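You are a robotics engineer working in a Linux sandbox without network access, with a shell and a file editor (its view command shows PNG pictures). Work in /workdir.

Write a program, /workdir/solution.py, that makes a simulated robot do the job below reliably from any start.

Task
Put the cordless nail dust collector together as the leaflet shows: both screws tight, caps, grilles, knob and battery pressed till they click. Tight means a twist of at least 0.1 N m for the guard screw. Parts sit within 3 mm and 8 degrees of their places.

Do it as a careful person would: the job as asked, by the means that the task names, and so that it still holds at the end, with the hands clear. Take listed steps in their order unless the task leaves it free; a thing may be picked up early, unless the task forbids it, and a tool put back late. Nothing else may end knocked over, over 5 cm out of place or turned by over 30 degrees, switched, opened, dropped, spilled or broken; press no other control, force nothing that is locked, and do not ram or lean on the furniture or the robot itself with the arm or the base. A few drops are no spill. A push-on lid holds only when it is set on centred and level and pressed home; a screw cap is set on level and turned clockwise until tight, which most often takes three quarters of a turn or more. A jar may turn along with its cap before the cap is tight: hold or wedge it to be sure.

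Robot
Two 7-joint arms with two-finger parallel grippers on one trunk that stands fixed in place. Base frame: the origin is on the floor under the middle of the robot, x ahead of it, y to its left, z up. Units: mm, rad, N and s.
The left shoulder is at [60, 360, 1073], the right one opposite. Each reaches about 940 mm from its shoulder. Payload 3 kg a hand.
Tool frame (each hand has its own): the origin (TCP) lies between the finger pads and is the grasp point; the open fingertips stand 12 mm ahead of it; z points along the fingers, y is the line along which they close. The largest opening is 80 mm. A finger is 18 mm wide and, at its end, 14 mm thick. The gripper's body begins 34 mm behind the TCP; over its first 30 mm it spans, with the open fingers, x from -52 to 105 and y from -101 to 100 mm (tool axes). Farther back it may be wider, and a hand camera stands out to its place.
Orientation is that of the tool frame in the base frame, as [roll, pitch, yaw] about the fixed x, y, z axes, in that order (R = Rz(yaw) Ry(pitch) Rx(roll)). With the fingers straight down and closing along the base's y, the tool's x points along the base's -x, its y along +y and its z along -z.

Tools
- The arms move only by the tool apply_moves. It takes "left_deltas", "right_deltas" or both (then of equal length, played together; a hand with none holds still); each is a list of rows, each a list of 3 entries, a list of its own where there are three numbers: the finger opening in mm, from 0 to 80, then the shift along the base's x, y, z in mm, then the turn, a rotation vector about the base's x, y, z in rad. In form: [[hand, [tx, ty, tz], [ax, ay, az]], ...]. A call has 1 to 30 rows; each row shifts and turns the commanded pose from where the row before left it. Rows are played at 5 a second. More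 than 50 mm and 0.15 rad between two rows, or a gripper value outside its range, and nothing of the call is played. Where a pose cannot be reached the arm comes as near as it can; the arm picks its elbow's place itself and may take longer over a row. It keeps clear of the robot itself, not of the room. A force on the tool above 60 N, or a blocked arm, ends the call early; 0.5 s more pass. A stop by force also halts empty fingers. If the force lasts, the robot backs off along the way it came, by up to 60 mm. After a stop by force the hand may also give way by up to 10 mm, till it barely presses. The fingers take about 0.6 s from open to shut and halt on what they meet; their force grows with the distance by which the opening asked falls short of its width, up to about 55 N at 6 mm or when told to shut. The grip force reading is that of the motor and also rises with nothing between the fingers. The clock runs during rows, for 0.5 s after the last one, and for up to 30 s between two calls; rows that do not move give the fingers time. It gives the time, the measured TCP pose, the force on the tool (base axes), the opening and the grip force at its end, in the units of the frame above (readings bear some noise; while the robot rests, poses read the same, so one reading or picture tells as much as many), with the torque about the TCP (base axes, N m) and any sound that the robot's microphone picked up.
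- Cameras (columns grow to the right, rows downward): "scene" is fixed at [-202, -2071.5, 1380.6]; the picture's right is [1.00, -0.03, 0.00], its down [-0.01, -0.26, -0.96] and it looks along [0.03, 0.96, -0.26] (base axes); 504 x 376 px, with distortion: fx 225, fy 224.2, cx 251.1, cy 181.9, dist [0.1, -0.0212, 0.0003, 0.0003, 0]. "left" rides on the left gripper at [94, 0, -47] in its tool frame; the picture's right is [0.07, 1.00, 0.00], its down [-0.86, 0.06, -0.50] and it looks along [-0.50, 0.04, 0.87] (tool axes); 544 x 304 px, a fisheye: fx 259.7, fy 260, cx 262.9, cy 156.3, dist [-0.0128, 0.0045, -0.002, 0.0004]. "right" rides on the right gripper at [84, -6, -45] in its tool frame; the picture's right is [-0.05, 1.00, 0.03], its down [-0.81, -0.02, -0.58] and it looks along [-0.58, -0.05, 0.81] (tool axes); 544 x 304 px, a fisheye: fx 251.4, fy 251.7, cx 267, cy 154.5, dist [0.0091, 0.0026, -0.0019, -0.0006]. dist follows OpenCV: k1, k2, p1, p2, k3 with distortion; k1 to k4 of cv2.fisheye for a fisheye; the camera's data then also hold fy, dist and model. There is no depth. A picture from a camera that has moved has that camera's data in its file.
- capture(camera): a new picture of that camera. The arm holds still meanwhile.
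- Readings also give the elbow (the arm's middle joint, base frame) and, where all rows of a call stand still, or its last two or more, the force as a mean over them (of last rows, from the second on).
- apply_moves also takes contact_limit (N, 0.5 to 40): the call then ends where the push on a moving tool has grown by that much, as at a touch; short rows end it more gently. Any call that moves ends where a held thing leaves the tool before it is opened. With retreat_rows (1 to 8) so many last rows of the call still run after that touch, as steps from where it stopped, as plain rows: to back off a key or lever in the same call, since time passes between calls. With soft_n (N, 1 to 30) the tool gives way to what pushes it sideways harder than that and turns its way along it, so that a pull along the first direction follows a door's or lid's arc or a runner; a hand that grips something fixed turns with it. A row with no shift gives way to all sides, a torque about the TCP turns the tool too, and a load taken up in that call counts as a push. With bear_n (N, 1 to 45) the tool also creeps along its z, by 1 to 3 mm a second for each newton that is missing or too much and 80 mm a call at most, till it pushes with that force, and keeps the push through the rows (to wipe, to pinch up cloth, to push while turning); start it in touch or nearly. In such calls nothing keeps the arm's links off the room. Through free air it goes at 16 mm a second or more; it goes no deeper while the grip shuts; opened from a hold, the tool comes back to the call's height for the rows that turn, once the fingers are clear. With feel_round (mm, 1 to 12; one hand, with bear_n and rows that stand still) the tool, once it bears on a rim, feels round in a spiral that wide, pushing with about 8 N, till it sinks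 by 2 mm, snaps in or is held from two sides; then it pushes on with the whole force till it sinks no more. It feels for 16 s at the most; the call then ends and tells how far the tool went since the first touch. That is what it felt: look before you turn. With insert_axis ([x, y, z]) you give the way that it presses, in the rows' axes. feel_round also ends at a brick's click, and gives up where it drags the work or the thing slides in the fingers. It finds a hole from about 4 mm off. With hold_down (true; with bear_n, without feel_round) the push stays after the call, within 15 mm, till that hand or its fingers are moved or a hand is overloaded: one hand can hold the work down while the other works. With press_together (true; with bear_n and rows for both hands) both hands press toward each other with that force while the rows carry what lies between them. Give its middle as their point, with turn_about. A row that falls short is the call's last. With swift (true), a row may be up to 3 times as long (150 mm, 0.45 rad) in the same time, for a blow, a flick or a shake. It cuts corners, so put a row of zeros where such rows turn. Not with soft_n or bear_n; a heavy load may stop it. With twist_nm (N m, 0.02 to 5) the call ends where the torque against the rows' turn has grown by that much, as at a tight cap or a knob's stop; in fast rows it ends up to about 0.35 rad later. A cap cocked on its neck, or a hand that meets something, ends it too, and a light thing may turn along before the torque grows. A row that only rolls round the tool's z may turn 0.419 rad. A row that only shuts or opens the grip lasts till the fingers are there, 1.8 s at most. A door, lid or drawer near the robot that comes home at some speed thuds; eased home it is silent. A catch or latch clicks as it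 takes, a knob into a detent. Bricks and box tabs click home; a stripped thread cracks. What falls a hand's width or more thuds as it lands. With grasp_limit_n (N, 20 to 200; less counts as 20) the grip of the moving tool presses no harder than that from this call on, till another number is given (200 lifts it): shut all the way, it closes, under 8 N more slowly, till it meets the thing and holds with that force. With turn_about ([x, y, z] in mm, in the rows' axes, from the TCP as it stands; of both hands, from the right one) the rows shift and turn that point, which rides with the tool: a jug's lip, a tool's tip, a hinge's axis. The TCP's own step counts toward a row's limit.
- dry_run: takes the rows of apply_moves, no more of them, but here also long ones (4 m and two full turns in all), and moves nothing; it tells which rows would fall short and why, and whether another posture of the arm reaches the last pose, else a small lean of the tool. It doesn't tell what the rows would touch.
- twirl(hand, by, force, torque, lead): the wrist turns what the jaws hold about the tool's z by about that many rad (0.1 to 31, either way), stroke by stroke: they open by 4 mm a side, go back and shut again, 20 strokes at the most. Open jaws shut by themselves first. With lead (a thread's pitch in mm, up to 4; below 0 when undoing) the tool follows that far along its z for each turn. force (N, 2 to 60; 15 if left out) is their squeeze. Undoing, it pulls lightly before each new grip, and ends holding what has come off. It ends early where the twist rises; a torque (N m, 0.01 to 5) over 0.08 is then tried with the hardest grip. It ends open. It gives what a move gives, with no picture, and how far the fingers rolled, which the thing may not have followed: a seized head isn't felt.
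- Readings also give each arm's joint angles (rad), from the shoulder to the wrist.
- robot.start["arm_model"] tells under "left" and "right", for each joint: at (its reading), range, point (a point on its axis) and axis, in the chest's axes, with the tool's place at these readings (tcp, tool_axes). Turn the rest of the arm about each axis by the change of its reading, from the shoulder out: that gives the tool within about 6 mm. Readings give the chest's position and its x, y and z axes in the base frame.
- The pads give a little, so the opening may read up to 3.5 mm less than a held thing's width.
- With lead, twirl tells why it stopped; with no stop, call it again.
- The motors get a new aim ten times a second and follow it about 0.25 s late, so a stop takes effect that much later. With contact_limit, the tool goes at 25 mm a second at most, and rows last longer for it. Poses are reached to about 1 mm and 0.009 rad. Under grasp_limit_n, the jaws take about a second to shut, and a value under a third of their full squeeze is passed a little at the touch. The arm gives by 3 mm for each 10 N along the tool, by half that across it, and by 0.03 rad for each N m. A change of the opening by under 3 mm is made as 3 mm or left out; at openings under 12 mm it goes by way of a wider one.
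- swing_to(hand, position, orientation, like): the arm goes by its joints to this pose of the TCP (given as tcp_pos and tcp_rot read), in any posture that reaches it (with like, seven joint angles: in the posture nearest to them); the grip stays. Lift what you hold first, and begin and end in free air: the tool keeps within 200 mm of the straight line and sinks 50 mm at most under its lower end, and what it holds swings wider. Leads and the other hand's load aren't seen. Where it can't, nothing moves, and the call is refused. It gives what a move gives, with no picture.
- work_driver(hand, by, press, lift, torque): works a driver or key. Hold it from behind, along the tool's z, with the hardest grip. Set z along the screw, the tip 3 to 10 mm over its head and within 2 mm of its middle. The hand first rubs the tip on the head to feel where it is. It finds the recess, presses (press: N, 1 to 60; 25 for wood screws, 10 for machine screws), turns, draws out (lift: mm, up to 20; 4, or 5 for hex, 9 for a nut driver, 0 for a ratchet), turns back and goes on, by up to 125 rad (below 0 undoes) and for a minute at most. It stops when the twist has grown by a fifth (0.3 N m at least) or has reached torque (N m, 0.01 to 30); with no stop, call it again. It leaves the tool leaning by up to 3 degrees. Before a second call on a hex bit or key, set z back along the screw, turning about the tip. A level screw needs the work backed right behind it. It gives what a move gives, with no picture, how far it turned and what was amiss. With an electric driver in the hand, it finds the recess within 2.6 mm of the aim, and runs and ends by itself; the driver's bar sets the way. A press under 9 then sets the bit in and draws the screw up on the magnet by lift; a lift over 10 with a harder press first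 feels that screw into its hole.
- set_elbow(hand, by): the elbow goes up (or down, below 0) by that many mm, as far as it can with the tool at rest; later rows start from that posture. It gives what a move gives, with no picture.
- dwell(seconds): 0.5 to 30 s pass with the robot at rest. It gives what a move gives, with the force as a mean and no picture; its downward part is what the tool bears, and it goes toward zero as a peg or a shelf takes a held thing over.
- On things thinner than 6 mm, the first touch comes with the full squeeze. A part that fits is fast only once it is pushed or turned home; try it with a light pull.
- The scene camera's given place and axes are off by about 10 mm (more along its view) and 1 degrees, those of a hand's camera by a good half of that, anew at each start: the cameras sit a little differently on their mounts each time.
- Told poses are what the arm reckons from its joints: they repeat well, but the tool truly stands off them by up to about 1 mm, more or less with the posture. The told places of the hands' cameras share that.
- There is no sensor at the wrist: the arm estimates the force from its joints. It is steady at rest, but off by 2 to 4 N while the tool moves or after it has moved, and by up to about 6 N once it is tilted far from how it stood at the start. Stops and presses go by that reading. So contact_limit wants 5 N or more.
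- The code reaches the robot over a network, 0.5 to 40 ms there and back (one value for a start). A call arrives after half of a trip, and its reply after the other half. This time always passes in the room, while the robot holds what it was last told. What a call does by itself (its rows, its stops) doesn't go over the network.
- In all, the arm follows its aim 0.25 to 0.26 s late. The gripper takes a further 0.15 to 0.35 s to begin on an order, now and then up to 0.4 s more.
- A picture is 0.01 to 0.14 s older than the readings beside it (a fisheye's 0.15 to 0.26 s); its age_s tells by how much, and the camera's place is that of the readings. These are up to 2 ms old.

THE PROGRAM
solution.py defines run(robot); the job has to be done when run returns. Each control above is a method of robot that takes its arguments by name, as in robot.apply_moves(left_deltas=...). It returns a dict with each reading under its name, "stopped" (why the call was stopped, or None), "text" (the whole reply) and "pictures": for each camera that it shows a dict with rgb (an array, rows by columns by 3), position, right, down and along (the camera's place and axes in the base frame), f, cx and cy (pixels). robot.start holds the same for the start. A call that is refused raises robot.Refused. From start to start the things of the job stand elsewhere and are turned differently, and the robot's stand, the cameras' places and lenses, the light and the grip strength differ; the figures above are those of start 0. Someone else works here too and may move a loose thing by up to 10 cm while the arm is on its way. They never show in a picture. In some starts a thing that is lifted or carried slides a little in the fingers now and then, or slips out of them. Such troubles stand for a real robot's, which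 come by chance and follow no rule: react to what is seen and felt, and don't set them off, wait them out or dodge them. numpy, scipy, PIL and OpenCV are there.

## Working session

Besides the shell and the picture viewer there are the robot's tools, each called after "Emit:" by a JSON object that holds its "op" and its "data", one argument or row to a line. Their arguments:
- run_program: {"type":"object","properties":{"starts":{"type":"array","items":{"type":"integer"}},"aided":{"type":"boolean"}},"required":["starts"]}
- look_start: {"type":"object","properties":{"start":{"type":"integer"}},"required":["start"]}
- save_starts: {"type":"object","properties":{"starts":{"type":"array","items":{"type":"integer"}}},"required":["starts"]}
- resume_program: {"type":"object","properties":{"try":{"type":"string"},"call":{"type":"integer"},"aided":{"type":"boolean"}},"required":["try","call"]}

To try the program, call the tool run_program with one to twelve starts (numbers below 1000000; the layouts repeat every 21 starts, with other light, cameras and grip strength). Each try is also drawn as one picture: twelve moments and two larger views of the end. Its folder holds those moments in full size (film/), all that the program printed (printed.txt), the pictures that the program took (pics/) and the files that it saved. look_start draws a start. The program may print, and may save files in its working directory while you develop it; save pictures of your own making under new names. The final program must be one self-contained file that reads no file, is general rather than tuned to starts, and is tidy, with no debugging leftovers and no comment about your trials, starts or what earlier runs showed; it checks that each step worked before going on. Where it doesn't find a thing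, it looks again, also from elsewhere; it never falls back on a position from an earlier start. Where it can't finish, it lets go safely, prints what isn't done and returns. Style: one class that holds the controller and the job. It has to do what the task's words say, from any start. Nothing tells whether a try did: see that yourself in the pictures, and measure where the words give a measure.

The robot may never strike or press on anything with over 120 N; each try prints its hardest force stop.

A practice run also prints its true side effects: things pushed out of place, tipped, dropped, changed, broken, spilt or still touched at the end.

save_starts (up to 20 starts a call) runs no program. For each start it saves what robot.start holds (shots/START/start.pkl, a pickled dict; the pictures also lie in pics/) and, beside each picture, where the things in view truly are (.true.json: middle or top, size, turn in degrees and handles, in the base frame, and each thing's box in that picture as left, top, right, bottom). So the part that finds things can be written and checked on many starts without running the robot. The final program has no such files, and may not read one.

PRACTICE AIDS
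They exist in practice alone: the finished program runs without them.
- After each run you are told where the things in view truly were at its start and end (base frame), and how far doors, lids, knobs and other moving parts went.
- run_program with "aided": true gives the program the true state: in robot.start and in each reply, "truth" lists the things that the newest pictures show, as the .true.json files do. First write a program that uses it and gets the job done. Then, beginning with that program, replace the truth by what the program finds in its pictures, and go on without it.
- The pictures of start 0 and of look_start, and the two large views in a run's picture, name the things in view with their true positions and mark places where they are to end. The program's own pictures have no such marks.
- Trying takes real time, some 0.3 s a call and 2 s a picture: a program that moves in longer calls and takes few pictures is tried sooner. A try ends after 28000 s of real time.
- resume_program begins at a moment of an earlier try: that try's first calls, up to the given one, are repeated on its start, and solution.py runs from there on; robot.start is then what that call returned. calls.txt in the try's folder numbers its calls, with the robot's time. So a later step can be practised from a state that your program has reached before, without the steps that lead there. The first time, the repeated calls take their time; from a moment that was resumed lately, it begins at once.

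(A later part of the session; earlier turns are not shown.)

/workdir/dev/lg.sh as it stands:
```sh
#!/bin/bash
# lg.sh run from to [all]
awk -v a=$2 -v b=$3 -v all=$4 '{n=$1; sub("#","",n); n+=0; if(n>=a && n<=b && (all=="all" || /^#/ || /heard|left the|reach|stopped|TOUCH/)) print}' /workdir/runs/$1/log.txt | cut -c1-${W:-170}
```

```bash
cd /workdir && cat src/f_run.py && grep -n "def relays" -A40 src/d_planning.py && grep -n "def appraise" -A25 src/d_planning.py
```

```text
    # ------------------------------------------------------------ the job

    def empty_hands(self):
        """Puts whatever a hand holds back where it was taken, or else on a free spot."""
        for hand in self.hands:
            with suppress(Setback, self.robot.Refused):
                if hand.load and self.read(hand, 'width') < 2:
                    self.lose(hand)
                if hand.load:
                    self.put_down(hand, hand.load.pose)
            with suppress(Setback):
                if hand.load:
                    self.lower(hand, 300)
                    self.let_go(hand)

    def persist(self, step, *arguments):
        """Does a step; after a setback, takes a new look at everything and tries again."""
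        for attempt in range(ATTEMPTS):
            try:
                if attempt and self.places:
                    self.look_again()
                return step(*arguments)
            except (Setback, self.robot.Refused) as setback:
                note('SETBACK', setback)  #D
                reason = setback
                self.empty_hands()
        raise Setback(reason)

    def work_through(self, tasks):
        for number, (_, *step) in enumerate(tasks):
            name = _  #D
            if name in self.done: continue  #D
            checkpoint(self, name)  #D
            try:
                self.doubts.clear()
                self.persist(*step)
            except Setback as setback:
                return print(f'Stopped because {setback}. Not done:', ', '.join(task[0] for task in tasks[number:]))
            self.done.append(name)  #D

    def work(self):
        tasks = [('find the housing', self.survey), ('find the parts', self.count_parts),
                 ('draw the board nearer', self.draw_board), ('make room', self.free_hemmed_parts)]
        for kind in PARTS:
            tasks += [(f'fit {kind.name} {number + 1}', self.mount, kind, number + 1) for number in range(len(kind.seats))]
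            if kind is SCREW:
                tasks += [('tighten the screws', self.tighten), ('lay the screwdriver back', self.lay_back_driver)]
        self.work_through(tasks)
        if self.places:
            self.work_through([('push the board back', self.push_board_back)])
        self.work_through([(f'take the {hand.name} hand away', self.park, hand) for hand in self.hands])


def run(robot):
    Assembler(robot).work()
330:def relays(kind, terrain, board):
331-    """The stops on the bare board where the part can be set down and taken anew."""
332-    stops, level = [], board[2, 3] + BOARD
333-    for spot, attitude in itertools.product(free_spots(terrain, board, 18), kind.attitudes[:1 if kind is SCREW else None]):
334-        brink = max(*np.abs(carry(inverse(board), spot)[:2]) - (85, 360), 0) / 25
335-        for yaw in range(0, 360 if kind.turned or attitude is ON_SIDE else 180, 30 if kind.form.radius < 60 else 15):
336-            pose = resting(kind.form, board @ turn(Z, yaw) @ attitude, spot, level)
337-            footprint = carry(pose, kind.form.sparse) * (1, 1, 0) + level * Z
338-            if headroom(terrain, 9, footprint).min() > -2.5 and headroom(terrain, 0, footprint).max() < 2.5:
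339-                tilts = TOPPLING.get(kind.name, [0])[:1 if kind is REST and attitude[2, 2] > .99 else None]
340-                stops.append(stop(pose, [resting(kind.form, pose @ turn(Y, a), spot, level) for a in tilts],
341-                                  RELAY_COST + (headroom(terrain, 15, footprint).min() < -2.5) + brink))
342-    return stops
343-
344-
345-def holds(kind, terrain, shoulders, groups, spins):
346-    """For each group of a part's poses, each arm and each grip: the least cost, and the pose that has it."""
347-    grips = GRIPS[kind.name]
348-    poses = np.array([pose @ spin for group in groups for pose in group for spin in spins])
349-    floors = np.repeat([carry(pose, kind.form.hull)[:, 2].min() for group in groups for pose in group], len(spins) * len(grips))
350-    tilts = np.repeat([angle_between(pose[:3, 2], group[0][:3, 2]) for group in groups for pose in group], len(spins))
351-    tools = (poses[:, None] @ np.array([g.tool for g in grips])).reshape(-1, 4, 4)
352-    costs = appraise(terrain, shoulders, tools, np.tile([g.width for g in grips], len(poses)), floors)
353-    costs = costs.reshape(len(shoulders), len(poses), -1) + tilts[:, None] / 12
354-    ends = np.cumsum([0] + [len(group) * len(spins) for group in groups])
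355-    return (np.array([costs[:, a:b].min(1) for a, b in zip(ends, ends[1:])]),
356-            np.array([poses[a + costs[:, a:b].argmin(1)] for a, b in zip(ends, ends[1:])]))
357-
358-
359-def picks(kind, terrain, shoulders, pose):
360-    """For each arm and each grip: the least cost of taking the part, and its pose once the fingers have shut.
361-
362-    The shutting fingers can roll the wrist rest a little.
363-    """
364-    rolls = (0, 10, -10, 20, -20) if kind is REST and pose[2, 2] < .99 else [0]
365-    costs, poses = holds(kind, terrain, shoulders, [[pose @ shift(0, 0, 21) @ turn(Y, a) @ shift(0, 0, -21) for a in rolls]], kind.spins)
366-    return costs[0], poses[0]
367-
368-
369-def dragging(kind, terrain, shoulders, pose, board):
370-    """The direction in which a hemmed-in part comes within the hands' grasp soonest."""
111:def appraise(terrain, shoulders, tools, widths, floors=0):
112-    """For each arm, the cost of each pose of the tool. The fingertips must stay above the floors."""
113-    costs = np.full((len(shoulders), len(tools)), np.inf)
114-    lowest = tools[:, 2, 3] - dot(np.abs(tools[:, 2, :3]), np.stack(np.broadcast_arrays(9, widths / 2 + 14, FINGERTIP), -1))
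115-    candidates = np.flatnonzero((tools[:, 2, 2] < -.24) & (np.abs(tools[:, 2, 1]) < .6) & (lowest > floors - .4))
116-    for batch in np.array_split(candidates, len(candidates) // 1000 + 1):
117-        cost = crowding(terrain, tools[batch], widths[batch]) + 1.5 * (1 + tools[batch, 2, 2]) + 2 * np.abs(tools[batch, 2, 1])
118-        batch, cost = batch[np.isfinite(cost)], cost[np.isfinite(cost)]
119-        for arm, shoulder in enumerate(shoulders):
120-            costs[arm, batch] = cost + strain(terrain, shoulder, tools[batch])
121-    return costs
122-
123-
124-def way_out(tool):
125-    """The most upward direction that runs along the fingers' pads."""
126-    return unit(Z - tool[:3, 1] * tool[2, 1])
127-
128-
129-def lean_and_yaw(tool):
130-    """Splits the tool's turn into a lean from straight down and a yaw."""
131-    lean = unit(np.cross(-Z, tool[:3, 2])) * angle_between(-Z, tool[:3, 2])
132-    return lean, rotation_of(twist(np.r_[0, 0, 0, -lean]) @ tool @ DOWN)[2]
133-
134-
135-def easy_yaw(shoulder, point):
136-    """The yaw at which the wrist is in the middle of its range, with the tool at the point."""
```

```bash
cd /workdir && sed -n 1,250p src/d_planning.py
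```

```text
# ---------------------------------------------------------------- where a hand can go

SIDE = {'left': 1, 'right': -1}
DOWN = turn(Y, 180)
REACH, FINGERTIP = 12, 12.5
SPARE = 8
CAMERA = np.array([88, 0, -45])
MAP_CORNER, MAP_SIZE = np.array([200, -900]), np.array([1100, 1700])


def sheet(x_from, x_to, half_y, z, step=10):
    return lattice(np.linspace(x_from, x_to, int((x_to - x_from) / step) + 2),
                   np.linspace(-half_y, half_y, int(2 * half_y / step) + 2), [z])


BODY = np.vstack([sheet(-19, 19, 104, -33.5), lattice((-30, 30), spread(100, 14), [-100]),
                  sheet(-52, -24, 17, -44), sheet(-53, -52, 17, -77), sheet(76, 103, 22, -42), sheet(110, 111, 22, -62),
                  lattice((-34, 34), (-88, -60, 60, 88), [-125]),
                  [turn(Z, a)[:3, 0] * 47 - Z * z for a in range(0, 360, 30) for z in (104, 135, 170, 220, 280)]])
FINGER = np.vstack([lattice(spread(9, 3), np.linspace(0, 14.5 + SPARE / 2, 7), [FINGERTIP])]
                   + [lattice(spread(9.5, 4.75), (0, back / 2, back), [z])
                      for z, back in ((5, 20), (-3, 22), (-12, 26), (-24, 30))])


def finger_points(widths):
    """Points of both fingers, over their way from a little open to shut on the widths."""
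    one = FINGER + np.multiply.outer(widths, Y / 2)[..., None, :]
    return np.concatenate([one, one * (1, -1, 1)], -2)


def carry_each(poses, points):
    return points @ poses[:, :3, :3].transpose(0, 2, 1) + poses[:, None, :3, 3]


def height_map(things, table):
    """The height of the things over each square mm of the table."""
    heights = np.full(MAP_SIZE, table, np.float32)
    for form, pose in things:
        back = inverse(pose)
        for solid in form.solids:
            corners = np.clip(carry(pose, solid.hull)[:, :2] - MAP_CORNER, 0, MAP_SIZE - 2).astype(int)
            window = tuple(slice(a, b + 2) for a, b in zip(corners.min(0), corners.max(0)))
            ground = (np.moveaxis(np.mgrid[window], 0, -1) + MAP_CORNER) @ back[:3, :2].T + back[:3, 3]
            bottom, top = -np.inf, np.inf
            for slab, *limits in zip(SLABS, solid.low - .5, solid.high + .5):
                near, far = np.subtract.outer(limits, ground @ slab) / (slab @ back[:3, 2] + 1e-9)
                bottom, top = np.maximum(bottom, np.minimum(near, far)), np.minimum(top, np.maximum(near, far))
            heights[window] = np.maximum(heights[window], np.where(bottom < top, top, 0))
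    return heights


def make_terrain(things, table):
    """The things' height map, as it is and widened by several margins.

    A further layer tells how bad each place is for something to fall on.
    """
    heights = height_map(things, table)
    relief = heights - np.float32(table + BOARD - TABLE)
    hazard = cv2.blur(np.clip(relief / 15, 0, 1), (30, 30)) + cv2.blur(np.clip(-relief, 0, 4), (80, 80))
    return {'hazard': hazard, **{margin: cv2.dilate(heights, disc(margin)) for margin in (0, 2, 4, 6, 9, 15)}}


def cells(points):
    x, y = ((points[..., axis] - (MAP_CORNER[axis] - .5)).astype(int) for axis in (0, 1))
    return x * MAP_SIZE[1] + y


def headroom(terrain, margin, points):
    """How far the points are above whatever stands within the margin of them."""
    return points[..., 2] - terrain[margin].take(cells(points), mode='clip')


def strain(terrain, shoulder, tools):
    """How awkward the arm's easiest posture is at each pose of the tool; infinite where it has none."""
    roll = np.arange(-195, 106, 7.5)
    sine, cosine = np.sin(np.radians(roll))[:, None], np.cos(np.radians(roll))[:, None]
    x, y, z, place = (tools[:, None, :3, column] for column in range(4))
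    outward = -cosine * x - np.sign(shoulder[1]) * sine * y
    wrist = place - 207 * z - 88 * outward
    span, line = length(wrist - shoulder), unit(wrist - shoulder)
    crook = np.arccos(np.clip((392.8 ** 2 + span ** 2 - 326.6 ** 2) / (2 * 392.8 * span), -1, 1)) + .2116
    ahead, aside = dot(line, z), dot(line, outward)
    opening = np.cos(crook) / np.hypot(ahead, aside)
    room = headroom(terrain, 15, wrist[..., None, :] + lattice((-25, 25), (-25, 25), [0])).min(-1)
    costs = []
    for branch in BOTH:
        bend = np.arctan2(aside, ahead) + branch * np.arccos(np.minimum(opening, 1))
        forearm = np.cos(bend)[..., None] * z + np.sin(bend)[..., None] * outward
        elbow = line * np.cos(crook)[..., None] - forearm
        swivel = angle_between(elbow, Z - line * line[..., 2:])
        winding = angle_between(np.cross(z, outward), np.cross(line, elbow))
        cost = ((swivel / 70) ** 2 + (winding / 150) ** 2 + np.maximum(winding - 105, 0) / 2 + ((roll + 45) / 170) ** 4
                + (np.maximum(span - 665, 0) / 28) ** 2 + 4 * np.maximum(.3 - bend, 0))
        possible = (opening < 1) & (span < 711) & (swivel < 75) & (winding < 145) & (bend > -.3) & (room > 65)
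        costs.append(np.where(possible, cost, np.inf).min(1))
    return np.minimum(*costs)


def crowding(terrain, tools, widths):
    """How close the hand comes to things at each pose of the tool; infinite where it would touch."""
    body, tips = carry_each(tools, BODY), carry_each(tools, finger_points(widths))
    cost = np.zeros(len(tools))
    for penalty, beside_tips, beside_body, below_body in ((np.inf, 2, 6, 1.5), (2.5, 4, 9, 3.5), (.6, 6, 15, 10)):
        cost[headroom(terrain, beside_body, body).min(1) < below_body] += penalty
        cost[headroom(terrain, beside_tips, tips).min(1) < -3] += penalty
    return cost


def appraise(terrain, shoulders, tools, widths, floors=0):
    """For each arm, the cost of each pose of the tool. The fingertips must stay above the floors."""
    costs = np.full((len(shoulders), len(tools)), np.inf)
    lowest = tools[:, 2, 3] - dot(np.abs(tools[:, 2, :3]), np.stack(np.broadcast_arrays(9, widths / 2 + 14, FINGERTIP), -1))
    candidates = np.flatnonzero((tools[:, 2, 2] < -.24) & (np.abs(tools[:, 2, 1]) < .6) & (lowest > floors - .4))
    for batch in np.array_split(candidates, len(candidates) // 1000 + 1):
        cost = crowding(terrain, tools[batch], widths[batch]) + 1.5 * (1 + tools[batch, 2, 2]) + 2 * np.abs(tools[batch, 2, 1])
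        batch, cost = batch[np.isfinite(cost)], cost[np.isfinite(cost)]
        for arm, shoulder in enumerate(shoulders):
            costs[arm, batch] = cost + strain(terrain, shoulder, tools[batch])
    return costs


def way_out(tool):
    """The most upward direction that runs along the fingers' pads."""
    return unit(Z - tool[:3, 1] * tool[2, 1])


def lean_and_yaw(tool):
    """Splits the tool's turn into a lean from straight down and a yaw."""
    lean = unit(np.cross(-Z, tool[:3, 2])) * angle_between(-Z, tool[:3, 2])
    return lean, rotation_of(twist(np.r_[0, 0, 0, -lean]) @ tool @ DOWN)[2]


def easy_yaw(shoulder, point):
    """The yaw at which the wrist is in the middle of its range, with the tool at the point."""
    away = point - shoulder
    return np.degrees(np.arctan2(away[1], away[0])) - 45 * np.sign(shoulder[1])


def route(shoulder, start, goal):
    """Poses from start to goal, along which the wrist turns the way that its range allows."""
    ends = []
    for tool in (start, goal):
        (lean, yaw), middle = lean_and_yaw(tool), easy_yaw(shoulder, tool[:3, 3])
        ends.append(np.r_[tool[:3, 3], lean, (yaw - middle + 180) % 360 - 180 + middle])
    count = int(max(length((ends[1] - ends[0])[:3]) / 42, length((ends[1] - ends[0])[3:]) / 7)) + 1
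    return np.array([twist(values) @ turn(Z, values[6]) @ DOWN for values in np.linspace(*ends, 4 * count + 1)])


def flight(terrain, shoulder, start, goal, points, load, floor):
    """Poses that take the points of the hand and of its load up, over the floor and all things, and down to the goal.

    A load stays low, and over the bare board where it can.
    """
    tools = route(shoulder, start, goal)
    bows = lattice(spread(90, 30), spread(90, 30), [0])[:, None] * np.sin(np.linspace(0, np.pi, len(tools)))[:, None]
    hazards = terrain['hazard'].take(cells(carry_each(tools, load) + bows[:, :, None]), mode='clip').sum(-1) / max(len(load), 1)
    costs = length(bows).max(1) / 15 + dot(hazards[:, 1:] + .15, length(np.diff(tools[:, :3, 3] + bows, axis=1)))
    apart = np.abs(np.subtract.outer(*[np.arange(len(tools))] * 2))
    for bow in bows[[*costs.argsort(), len(bows) // 2]]:
        way = tools.copy()
        way[:, :3, 3] += bow
        swept = carry_each(way, np.vstack([points, load]))
        room = np.minimum(headroom(terrain, 15, swept) - 14, swept[..., 2] - floor).min(1)
        room[[0, -1]] = np.minimum(room[[0, -1]], 0 if len(load) else np.inf)
        needed = (way[:, 2, 3] - room - 9 * np.maximum(apart - (3 if len(load) else 6), 0)).max(1)
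        way[:, 2, 3] = needed if len(load) else np.maximum(way[:, 2, 3], needed)
        if np.isfinite(strain(terrain, shoulder, way[4:-1:4])).all():
            break
    return [way[0]] * int(way[0, 2, 3] > start[2, 3]) + [*way[::4], way[-1], goal]


def between(start, goal, count):
    """Evenly spaced poses after start up to goal."""
    change = np.r_[goal[:3, 3] - start[:3, 3], rotation_of(goal @ inverse(start))]
    return [shift(*start[:3, 3]) @ twist(change * k / count) @ shift(*-start[:3, 3]) @ start for k in range(1, count + 1)]


def steps(start, goal, stride=48., swing=8.4):
    count = max(length((goal - start)[:3, 3]) / stride, length(rotation_of(goal @ inverse(start))) / swing)
    return between(start, goal, int(count) + 1)


def within_reach(terrain, shoulder, tool):
    """The tool's pose, drawn toward the shoulder until the arm gets there with ease."""
    inward = unit((shoulder - tool[:3, 3]) * (1, 1, 0))
    tools = np.array([shift(*inward * distance) @ tool for distance in range(0, 250, 10)])
    return tools[(strain(terrain, shoulder, tools) + np.arange(len(tools))).argmin()]


def cheapest(costs, choices):
    arm, best = np.unravel_index(costs.argmin(), costs.shape)
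    return Record(cost=costs.min(), arm=arm, choice=choices[best])


def viewpoints(terrain, shoulders, target, radius, floor, ridge):
    """An arm, and two poses of its tool side by side from which its camera has a clear, close look at the target.

    Where the direction of a ridge is given, they stand well to either side of it.
    """
    options = lattice((0, 15, 30), range(0, 360, 20), (0, 15), (.42, .75), np.array([95, 110, 130, 160]) + .8 * radius)
    tools = np.array([shift(*target) @ turn(Y, -lean) @ turn(Z, yaw) @ turn(Y, pitch) @ DOWN
                      @ shift(*distance * (slant * X - Z) - CAMERA) for lean, yaw, pitch, slant, distance in options])
    pairs = [tools @ shift(0, (27 + .3 * radius + 50 * length(ridge)) * side, 0) for side in BOTH]
    sight = carry_each(tools, CAMERA[None])[:, 0] - target
    costs = np.tile(.035 * length(sight) + (angle_between(sight, Z) / 25) ** 2 + 6 * (tools[:, :3, 1] @ ridge) ** 2,
                    (len(shoulders), 1))
    for poses in pairs:
        swept = carry_each(poses, np.vstack([BODY, finger_points(80)]))
        rays = target + (carry_each(poses, CAMERA[None]) - target) * np.linspace(.3, 1, 12)[:, None]
        clear = (headroom(terrain, 15, swept).min(1) > 14) & (swept[..., 2].min(1) > floor)
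        costs += np.where(clear, 0, np.inf) + sum(2 * (headroom(terrain, m, rays).min(1) < 0) for m in (0, 9, 15))
        costs += [strain(terrain, shoulder, poses) / 3 for shoulder in shoulders]
    return cheapest(costs, np.stack(pairs, 1))


def pressing(terrain, shoulders, point, aims):
    """An arm, and a pose of its tool that sets the shut fingertips on the point."""
    options = lattice((0, 8, 16, 26), range(0, 360, 15))
    tools = np.array([shift(*point) @ turn(Z, yaw) @ turn(Y, side * lean) @ shift(-8.5 * side * (lean > 0), 0, REACH) @ DOWN
                      for side in BOTH for lean, yaw in options])
    effort = [length(tools[:, :3, 3] - aim[:3, 3]) / 300 + angle_between(tools[:, :3, 0], aim[:3, 0]) / 120 for aim in aims]
    return cheapest(appraise(terrain, shoulders, tools, np.zeros(len(tools))) + effort + np.tile(options[:, 0], 2) / 8, tools)


def sliding(terrain, shoulder, board, block, opening):
    """A pose of the tool that sets open fingers astride a block of the board, or shut ones behind it."""
    middle, half = block.hull.mean(0), np.ptp(block.hull, axis=0) / 2
    if opening:
        gap, y, yaw = lattice([0], spread(half[1] - 12, 6), (90, 270)).T
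    else:
        gap, y, yaw = lattice((5, 8, 11), spread(half[1] + 2, 6), range(0, 360, 90)).T
    sideways, lopsided = yaw % 180 > 0, np.abs(np.abs(middle[1] + y) - 238)
    x = (gap > 0) * (half[0] + gap + 9.5 + 11 * sideways)
    tools = np.array([board @ shift(*middle[:2] + place, BOARD + FINGERTIP + 2.5) @ turn(Z, angle) @ DOWN
                      for *place, angle in zip(x, y, yaw)])
    return cheapest(appraise(terrain, [shoulder], tools, np.full(len(tools), opening)) + .1 * gap + .02 * lopsided + sideways, tools)


def onlooking(terrain, shoulder, target, busy):
    """Two poses from which a hand watches the target from different sides while the other hand is busy above it."""
    tools = np.array([shift(*target) @ turn(Z, yaw) @ shift(-100, 0, 110) @ turn(Y, -38) @ DOWN for yaw in range(0, 360, 10)])
    points = np.vstack([BODY, finger_points(80)[::5]])
    gaps = np.array([cdist(swept, carry(busy, points)).min() for swept in carry_each(tools, points)])
    costs = appraise(terrain, [shoulder], tools, np.full(len(tools), 80))[0] + np.where(gaps > 45, 100 / gaps, np.inf)
    costs += angle_between(tools[:, :2, 2], (target - shoulder)[:2] - 400 * np.sign(shoulder[1]) * Y[:2]) ** 2 / 2000
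    pairs = np.array([(first, (first + apart) % 36) for first in range(36) for apart in (7, 5, 3)])
    return cheapest((costs[pairs].sum(1) + np.tile((0, 1, 5), 36))[None], tools[pairs])
```

```bash
cd /workdir && sed -n 280,330p src/d_planning.py; sed -n 369,440p src/d_planning.py; sh dev/lg.sh 070_start80 69 118 | head -30
```

```text
GRIPS = {
    'fan': leaning_grips(18, 9, (0, 10, 20, 32)) + leaning_grips(66, 8, (0, 10, 20), shift(0, 0, 18) @ UPSIDE_DOWN),
    'cap': tumbling_grips(17, 10, 1.3),
    'guard': leaning_grips(8, 11, (0, 10, 20, 32, 42)),
    'screw': leaning_grips(11, 11.2, [0]) + grip(shift(-4.6, 0, 8.8) @ turn(Y, 74) @ shift(-9, 0, FINGERTIP), 11, 1) + [
        g for yaw in range(0, 360, 18) for lean, corner in ((0, 9), (10, 5), (32, 4)) for g in
        grip(turn(Y, -74) @ shift(10, 0, -2) @ turn(Z, yaw) @ shift(corner, 0, 0) @ turn(Y, lean)
             @ shift(-9, 0, FINGERTIP), 11 + 5 * abs(np.sin(np.radians(yaw))),
             5.6 - .4 * corner + 3 * abs(np.sin(np.radians(yaw))), False)]
    + leaning_grips(11, .8, (0, 15, 26, 38, 48), shift(0, 0, 15) @ UPSIDE_DOWN @ shift(-3.5, 0, 0)),
    'filter': leaning_grips(70, 9.5, (0, 10, 20, 32, 42), turn(Z, 90)) + leaning_grips(50, 6, (0, 10, 20, 32, 42)),
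    'grille': leaning_grips(56, 4.5, (0, 10, 20, 32, 42)) + leaning_grips(76, 3, (0, 10, 20, 32, 42), turn(Z, 90), 4)
    + [g for side in BOTH for g in leaning_grips(56, 2.5, (0, 15), shift(15 * side, 0, 11) @ UPSIDE_DOWN)],
    'battery': leaning_grips(60, 30, (0, 10, 20, 32, 45, 58, 70, 76)) + grip(shift(7, 0, 23) @ ON_SIDE, 60, 0, False)
    + grip(shift(7, 0, 23) @ ON_SIDE @ turn(Z, 90), 46, 0, False) + leaning_grips(20, 30, (0, 15, 30), turn(Z, 90)),
    'knob': tumbling_grips(26, 16, 4),
    'rest': [g for roll, width in ((0, 34), (90, 24), (180, 34)) for depth in (18, 10) for y in (0, 20, -20) if y or roll < 180
             for yaw, leans in ((90, (0, 15)), (-90, [15])) for g in
             leaning_grips(width, 29 - width / 2 - depth, leans, shift(0, y, 21) @ turn(Y, roll) @ turn(Z, yaw), (abs(y) + 18 - depth) / 15)],
    'driver': [g for lean in (50, 56, 62) for z in (166, 172) for g in
               grip(shift(0, 0, z) @ turn(Y, -lean) @ shift(0, 0, 3), 33, (lean - 50) / 8)[:1]]
    + [g for lean in (70, 90, 110) for z, width in ((114, 27), (150, 32), (170, 33)) for g in
       grip(shift(0, 0, z) @ turn(Y, -lean) @ shift(0, 0, 5), width, (abs(lean - 90) + abs(z - 150)) / 20, False)],
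}
TOPPLING = {'cap': (0, 10, -10, 20, -20), 'knob': (0, 10, -10, 20, -20), 'battery': (0, 7, -7), 'rest': (0, 15, -15, 31, -31),
            'screw': (0, 30, 40)}
TURNING_OVER = {'fan': shift(0, 0, 20) @ turn(X, 180) @ turn(Z, 90), 'grille': shift(0, 0, 11) @ turn(Y, 180),
                'rest': shift(0, 0, 42) @ turn(X, 180)}
RELAY_COST = 4
HALF_TURNS = np.array([turn(Z, 0), turn(Z, 180)])


def free_spots(terrain, board, count=12):
    """The middles of the widest bare patches of the board, except behind the housing."""
    points = carry(board, lattice(np.arange(-174, 166, 2), spread(444, 2), [BOARD])).reshape(170, -1, 3)
    room = cv2.distanceTransform((np.abs(headroom(terrain, 0, points)) < 2.5).astype(np.uint8), cv2.DIST_L2, 5) * 2
    room[130:, 130:-130] = 0
    spots = []
    while len(spots) < count and room.max() > 24:
        spots.append(points[np.unravel_index(room.argmax(), room.shape)])
        room[length(points - spots[-1]) < 85] = 0
    return spots


def stop(pose, landings=None, cost=0., seat=False, barred=()):
    """A pose that a part can rest in, the poses from which it settles there, and the arms that may not bring it."""
    return Record(pose=pose, landings=landings or [pose], cost=cost, seat=seat, barred=list(barred))


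def relays(kind, terrain, board):
def dragging(kind, terrain, shoulders, pose, board):
    """The direction in which a hemmed-in part comes within the hands' grasp soonest."""
    ways, hull = np.array([(board @ turn(Z, angle))[:3, 0] for angle in range(0, 360, 30)]), carry(pose, kind.form.sparse)
    costs, least = np.full((1, len(ways)), np.inf), min(headroom(terrain, 0, hull).min(), 0) - 3
    for index, way in enumerate(ways):
        for distance in (12, 24, 45, 75):
            if distance > 8 * costs.min() or headroom(terrain, 0, hull + np.arange(3, distance, 3)[:, None, None] * way).min() < least:
                break
            cost = picks(kind, terrain, shoulders, shift(*distance * way) @ pose)[0].min() + distance / 8
            costs[0, index] = min(costs[0, index], cost)
    return cheapest(costs, ways)


def next_hop(kind, terrain, shoulders, start, goal, stops, doubts, aside=False):
    """The first pick and place on the cheapest way from start to goal, by way of any of the stops.

    doubts adds a cost for each arm and grip at the start. With aside, the hop must end on a stop.
    """
    grips, places = GRIPS[kind.name], [goal] + stops
    costs, poses = {}, {}
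    for action, groups in (('take', [[s.pose] for s in places]), ('put', [s.landings for s in places])):
        found = [holds(kind, terrain, shoulders, some, spins) for some, spins in
                 ((groups[:1], kind.spins), (groups[1:], HALF_TURNS)) if some]
        costs[action], poses[action] = (np.concatenate(column) for column in zip(*found))
    costs['put'] += [[[s.cost + (g.cost if g.seats or not s.seat else np.inf) for g in grips]] for s in places]
    costs['put'][0, goal.barred] = np.inf
    remaining = np.r_[0, np.full(len(stops), 50. if aside else np.inf)]
    for _ in range(3):
        onward = (costs['put'] + remaining[:, None, None]).min(0)
        remaining = np.minimum(remaining, (costs['take'] + onward).min((1, 2)))
    remaining[0] = np.inf if aside else 0
    first, spun = picks(kind, terrain, shoulders, start)
    total = first + doubts + costs['put'] + remaining[:, None, None]
    place, arm, way = np.unravel_index(total.argmin(), total.shape)
    return Record(cost=total.min(), arm=arm, way=way, grip=grips[way], start=spun[arm, way],
                  end=poses['put'][place, arm, way], stop=places[place])


def driver_stroke(terrain, shoulder, head, held, bearing):
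    """The poses of the screwdriver, its tip on a screw's head, along a good quarter of a clockwise turn.

    The fingers point about bearing degrees inward of the arm's own direction, which keeps the wrist bent.
    """
    poses = head @ DRIVER.spins[::-1]
    tools = poses @ inverse(held)
    best = carry(turn(Z, -bearing * np.sign(shoulder[1])), head[:3, 3] - shoulder)
    costs = appraise(terrain, [shoulder], tools, np.full(36, 33))[0] + (angle_between(tools[:, :2, 2], best[:2]) / 60) ** 2
    strokes = (np.arange(36)[:, None] + np.arange(11)) % 36
    return cheapest(costs[strokes].mean(1)[None], poses[strokes])
#69 housing 5 0.84 [ 1.8  0.  -0.1 -0.  -0.  -0. ] housing@[ 670. -140.  756.] err[-1.2  0.3  0.1] t0/0
#69 slid 72.06 [ 1.8  0.   0.   0.   0.  -0. ]
#69 ===== flip fan
#74 inspect 0.72 fan@[685. 287. 739.] err[-0.3  0.2  0.2] t0/0
#74 plan fan 0.00 left 0 direct <[685. 287. 751.] [0. 0.] -60> <[685. 287. 751.] [0. 0.] -60>
#76 pick fan left <[685. 287. 751.] [0. 0.] -60> 0.72 94 [-0.8  0.3 -0.4] fan@[685. 287. 739.] err[-0.3  0.2 -0.3] t0/0
#92 ===== flip grille
#96 inspect 0.85 grille@[ 686. -573.  735.] err[-0.3 -0.   0.3] t1/0
#96 plan grille 0.00 right 5 direct <[ 699. -566.  745.] [-0.  0.] 28> <[ 699. -566.  745.] [-0.  0.] 28>
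#98 pick grille right <[ 699. -566.  745.] [-0.  0.] 28> 0.76 266 [-0.2  0.1  0.1] grille@[ 686. -573.  735.] err[-0.3 -0.   0.2] t0/0
#115 ===== look
```

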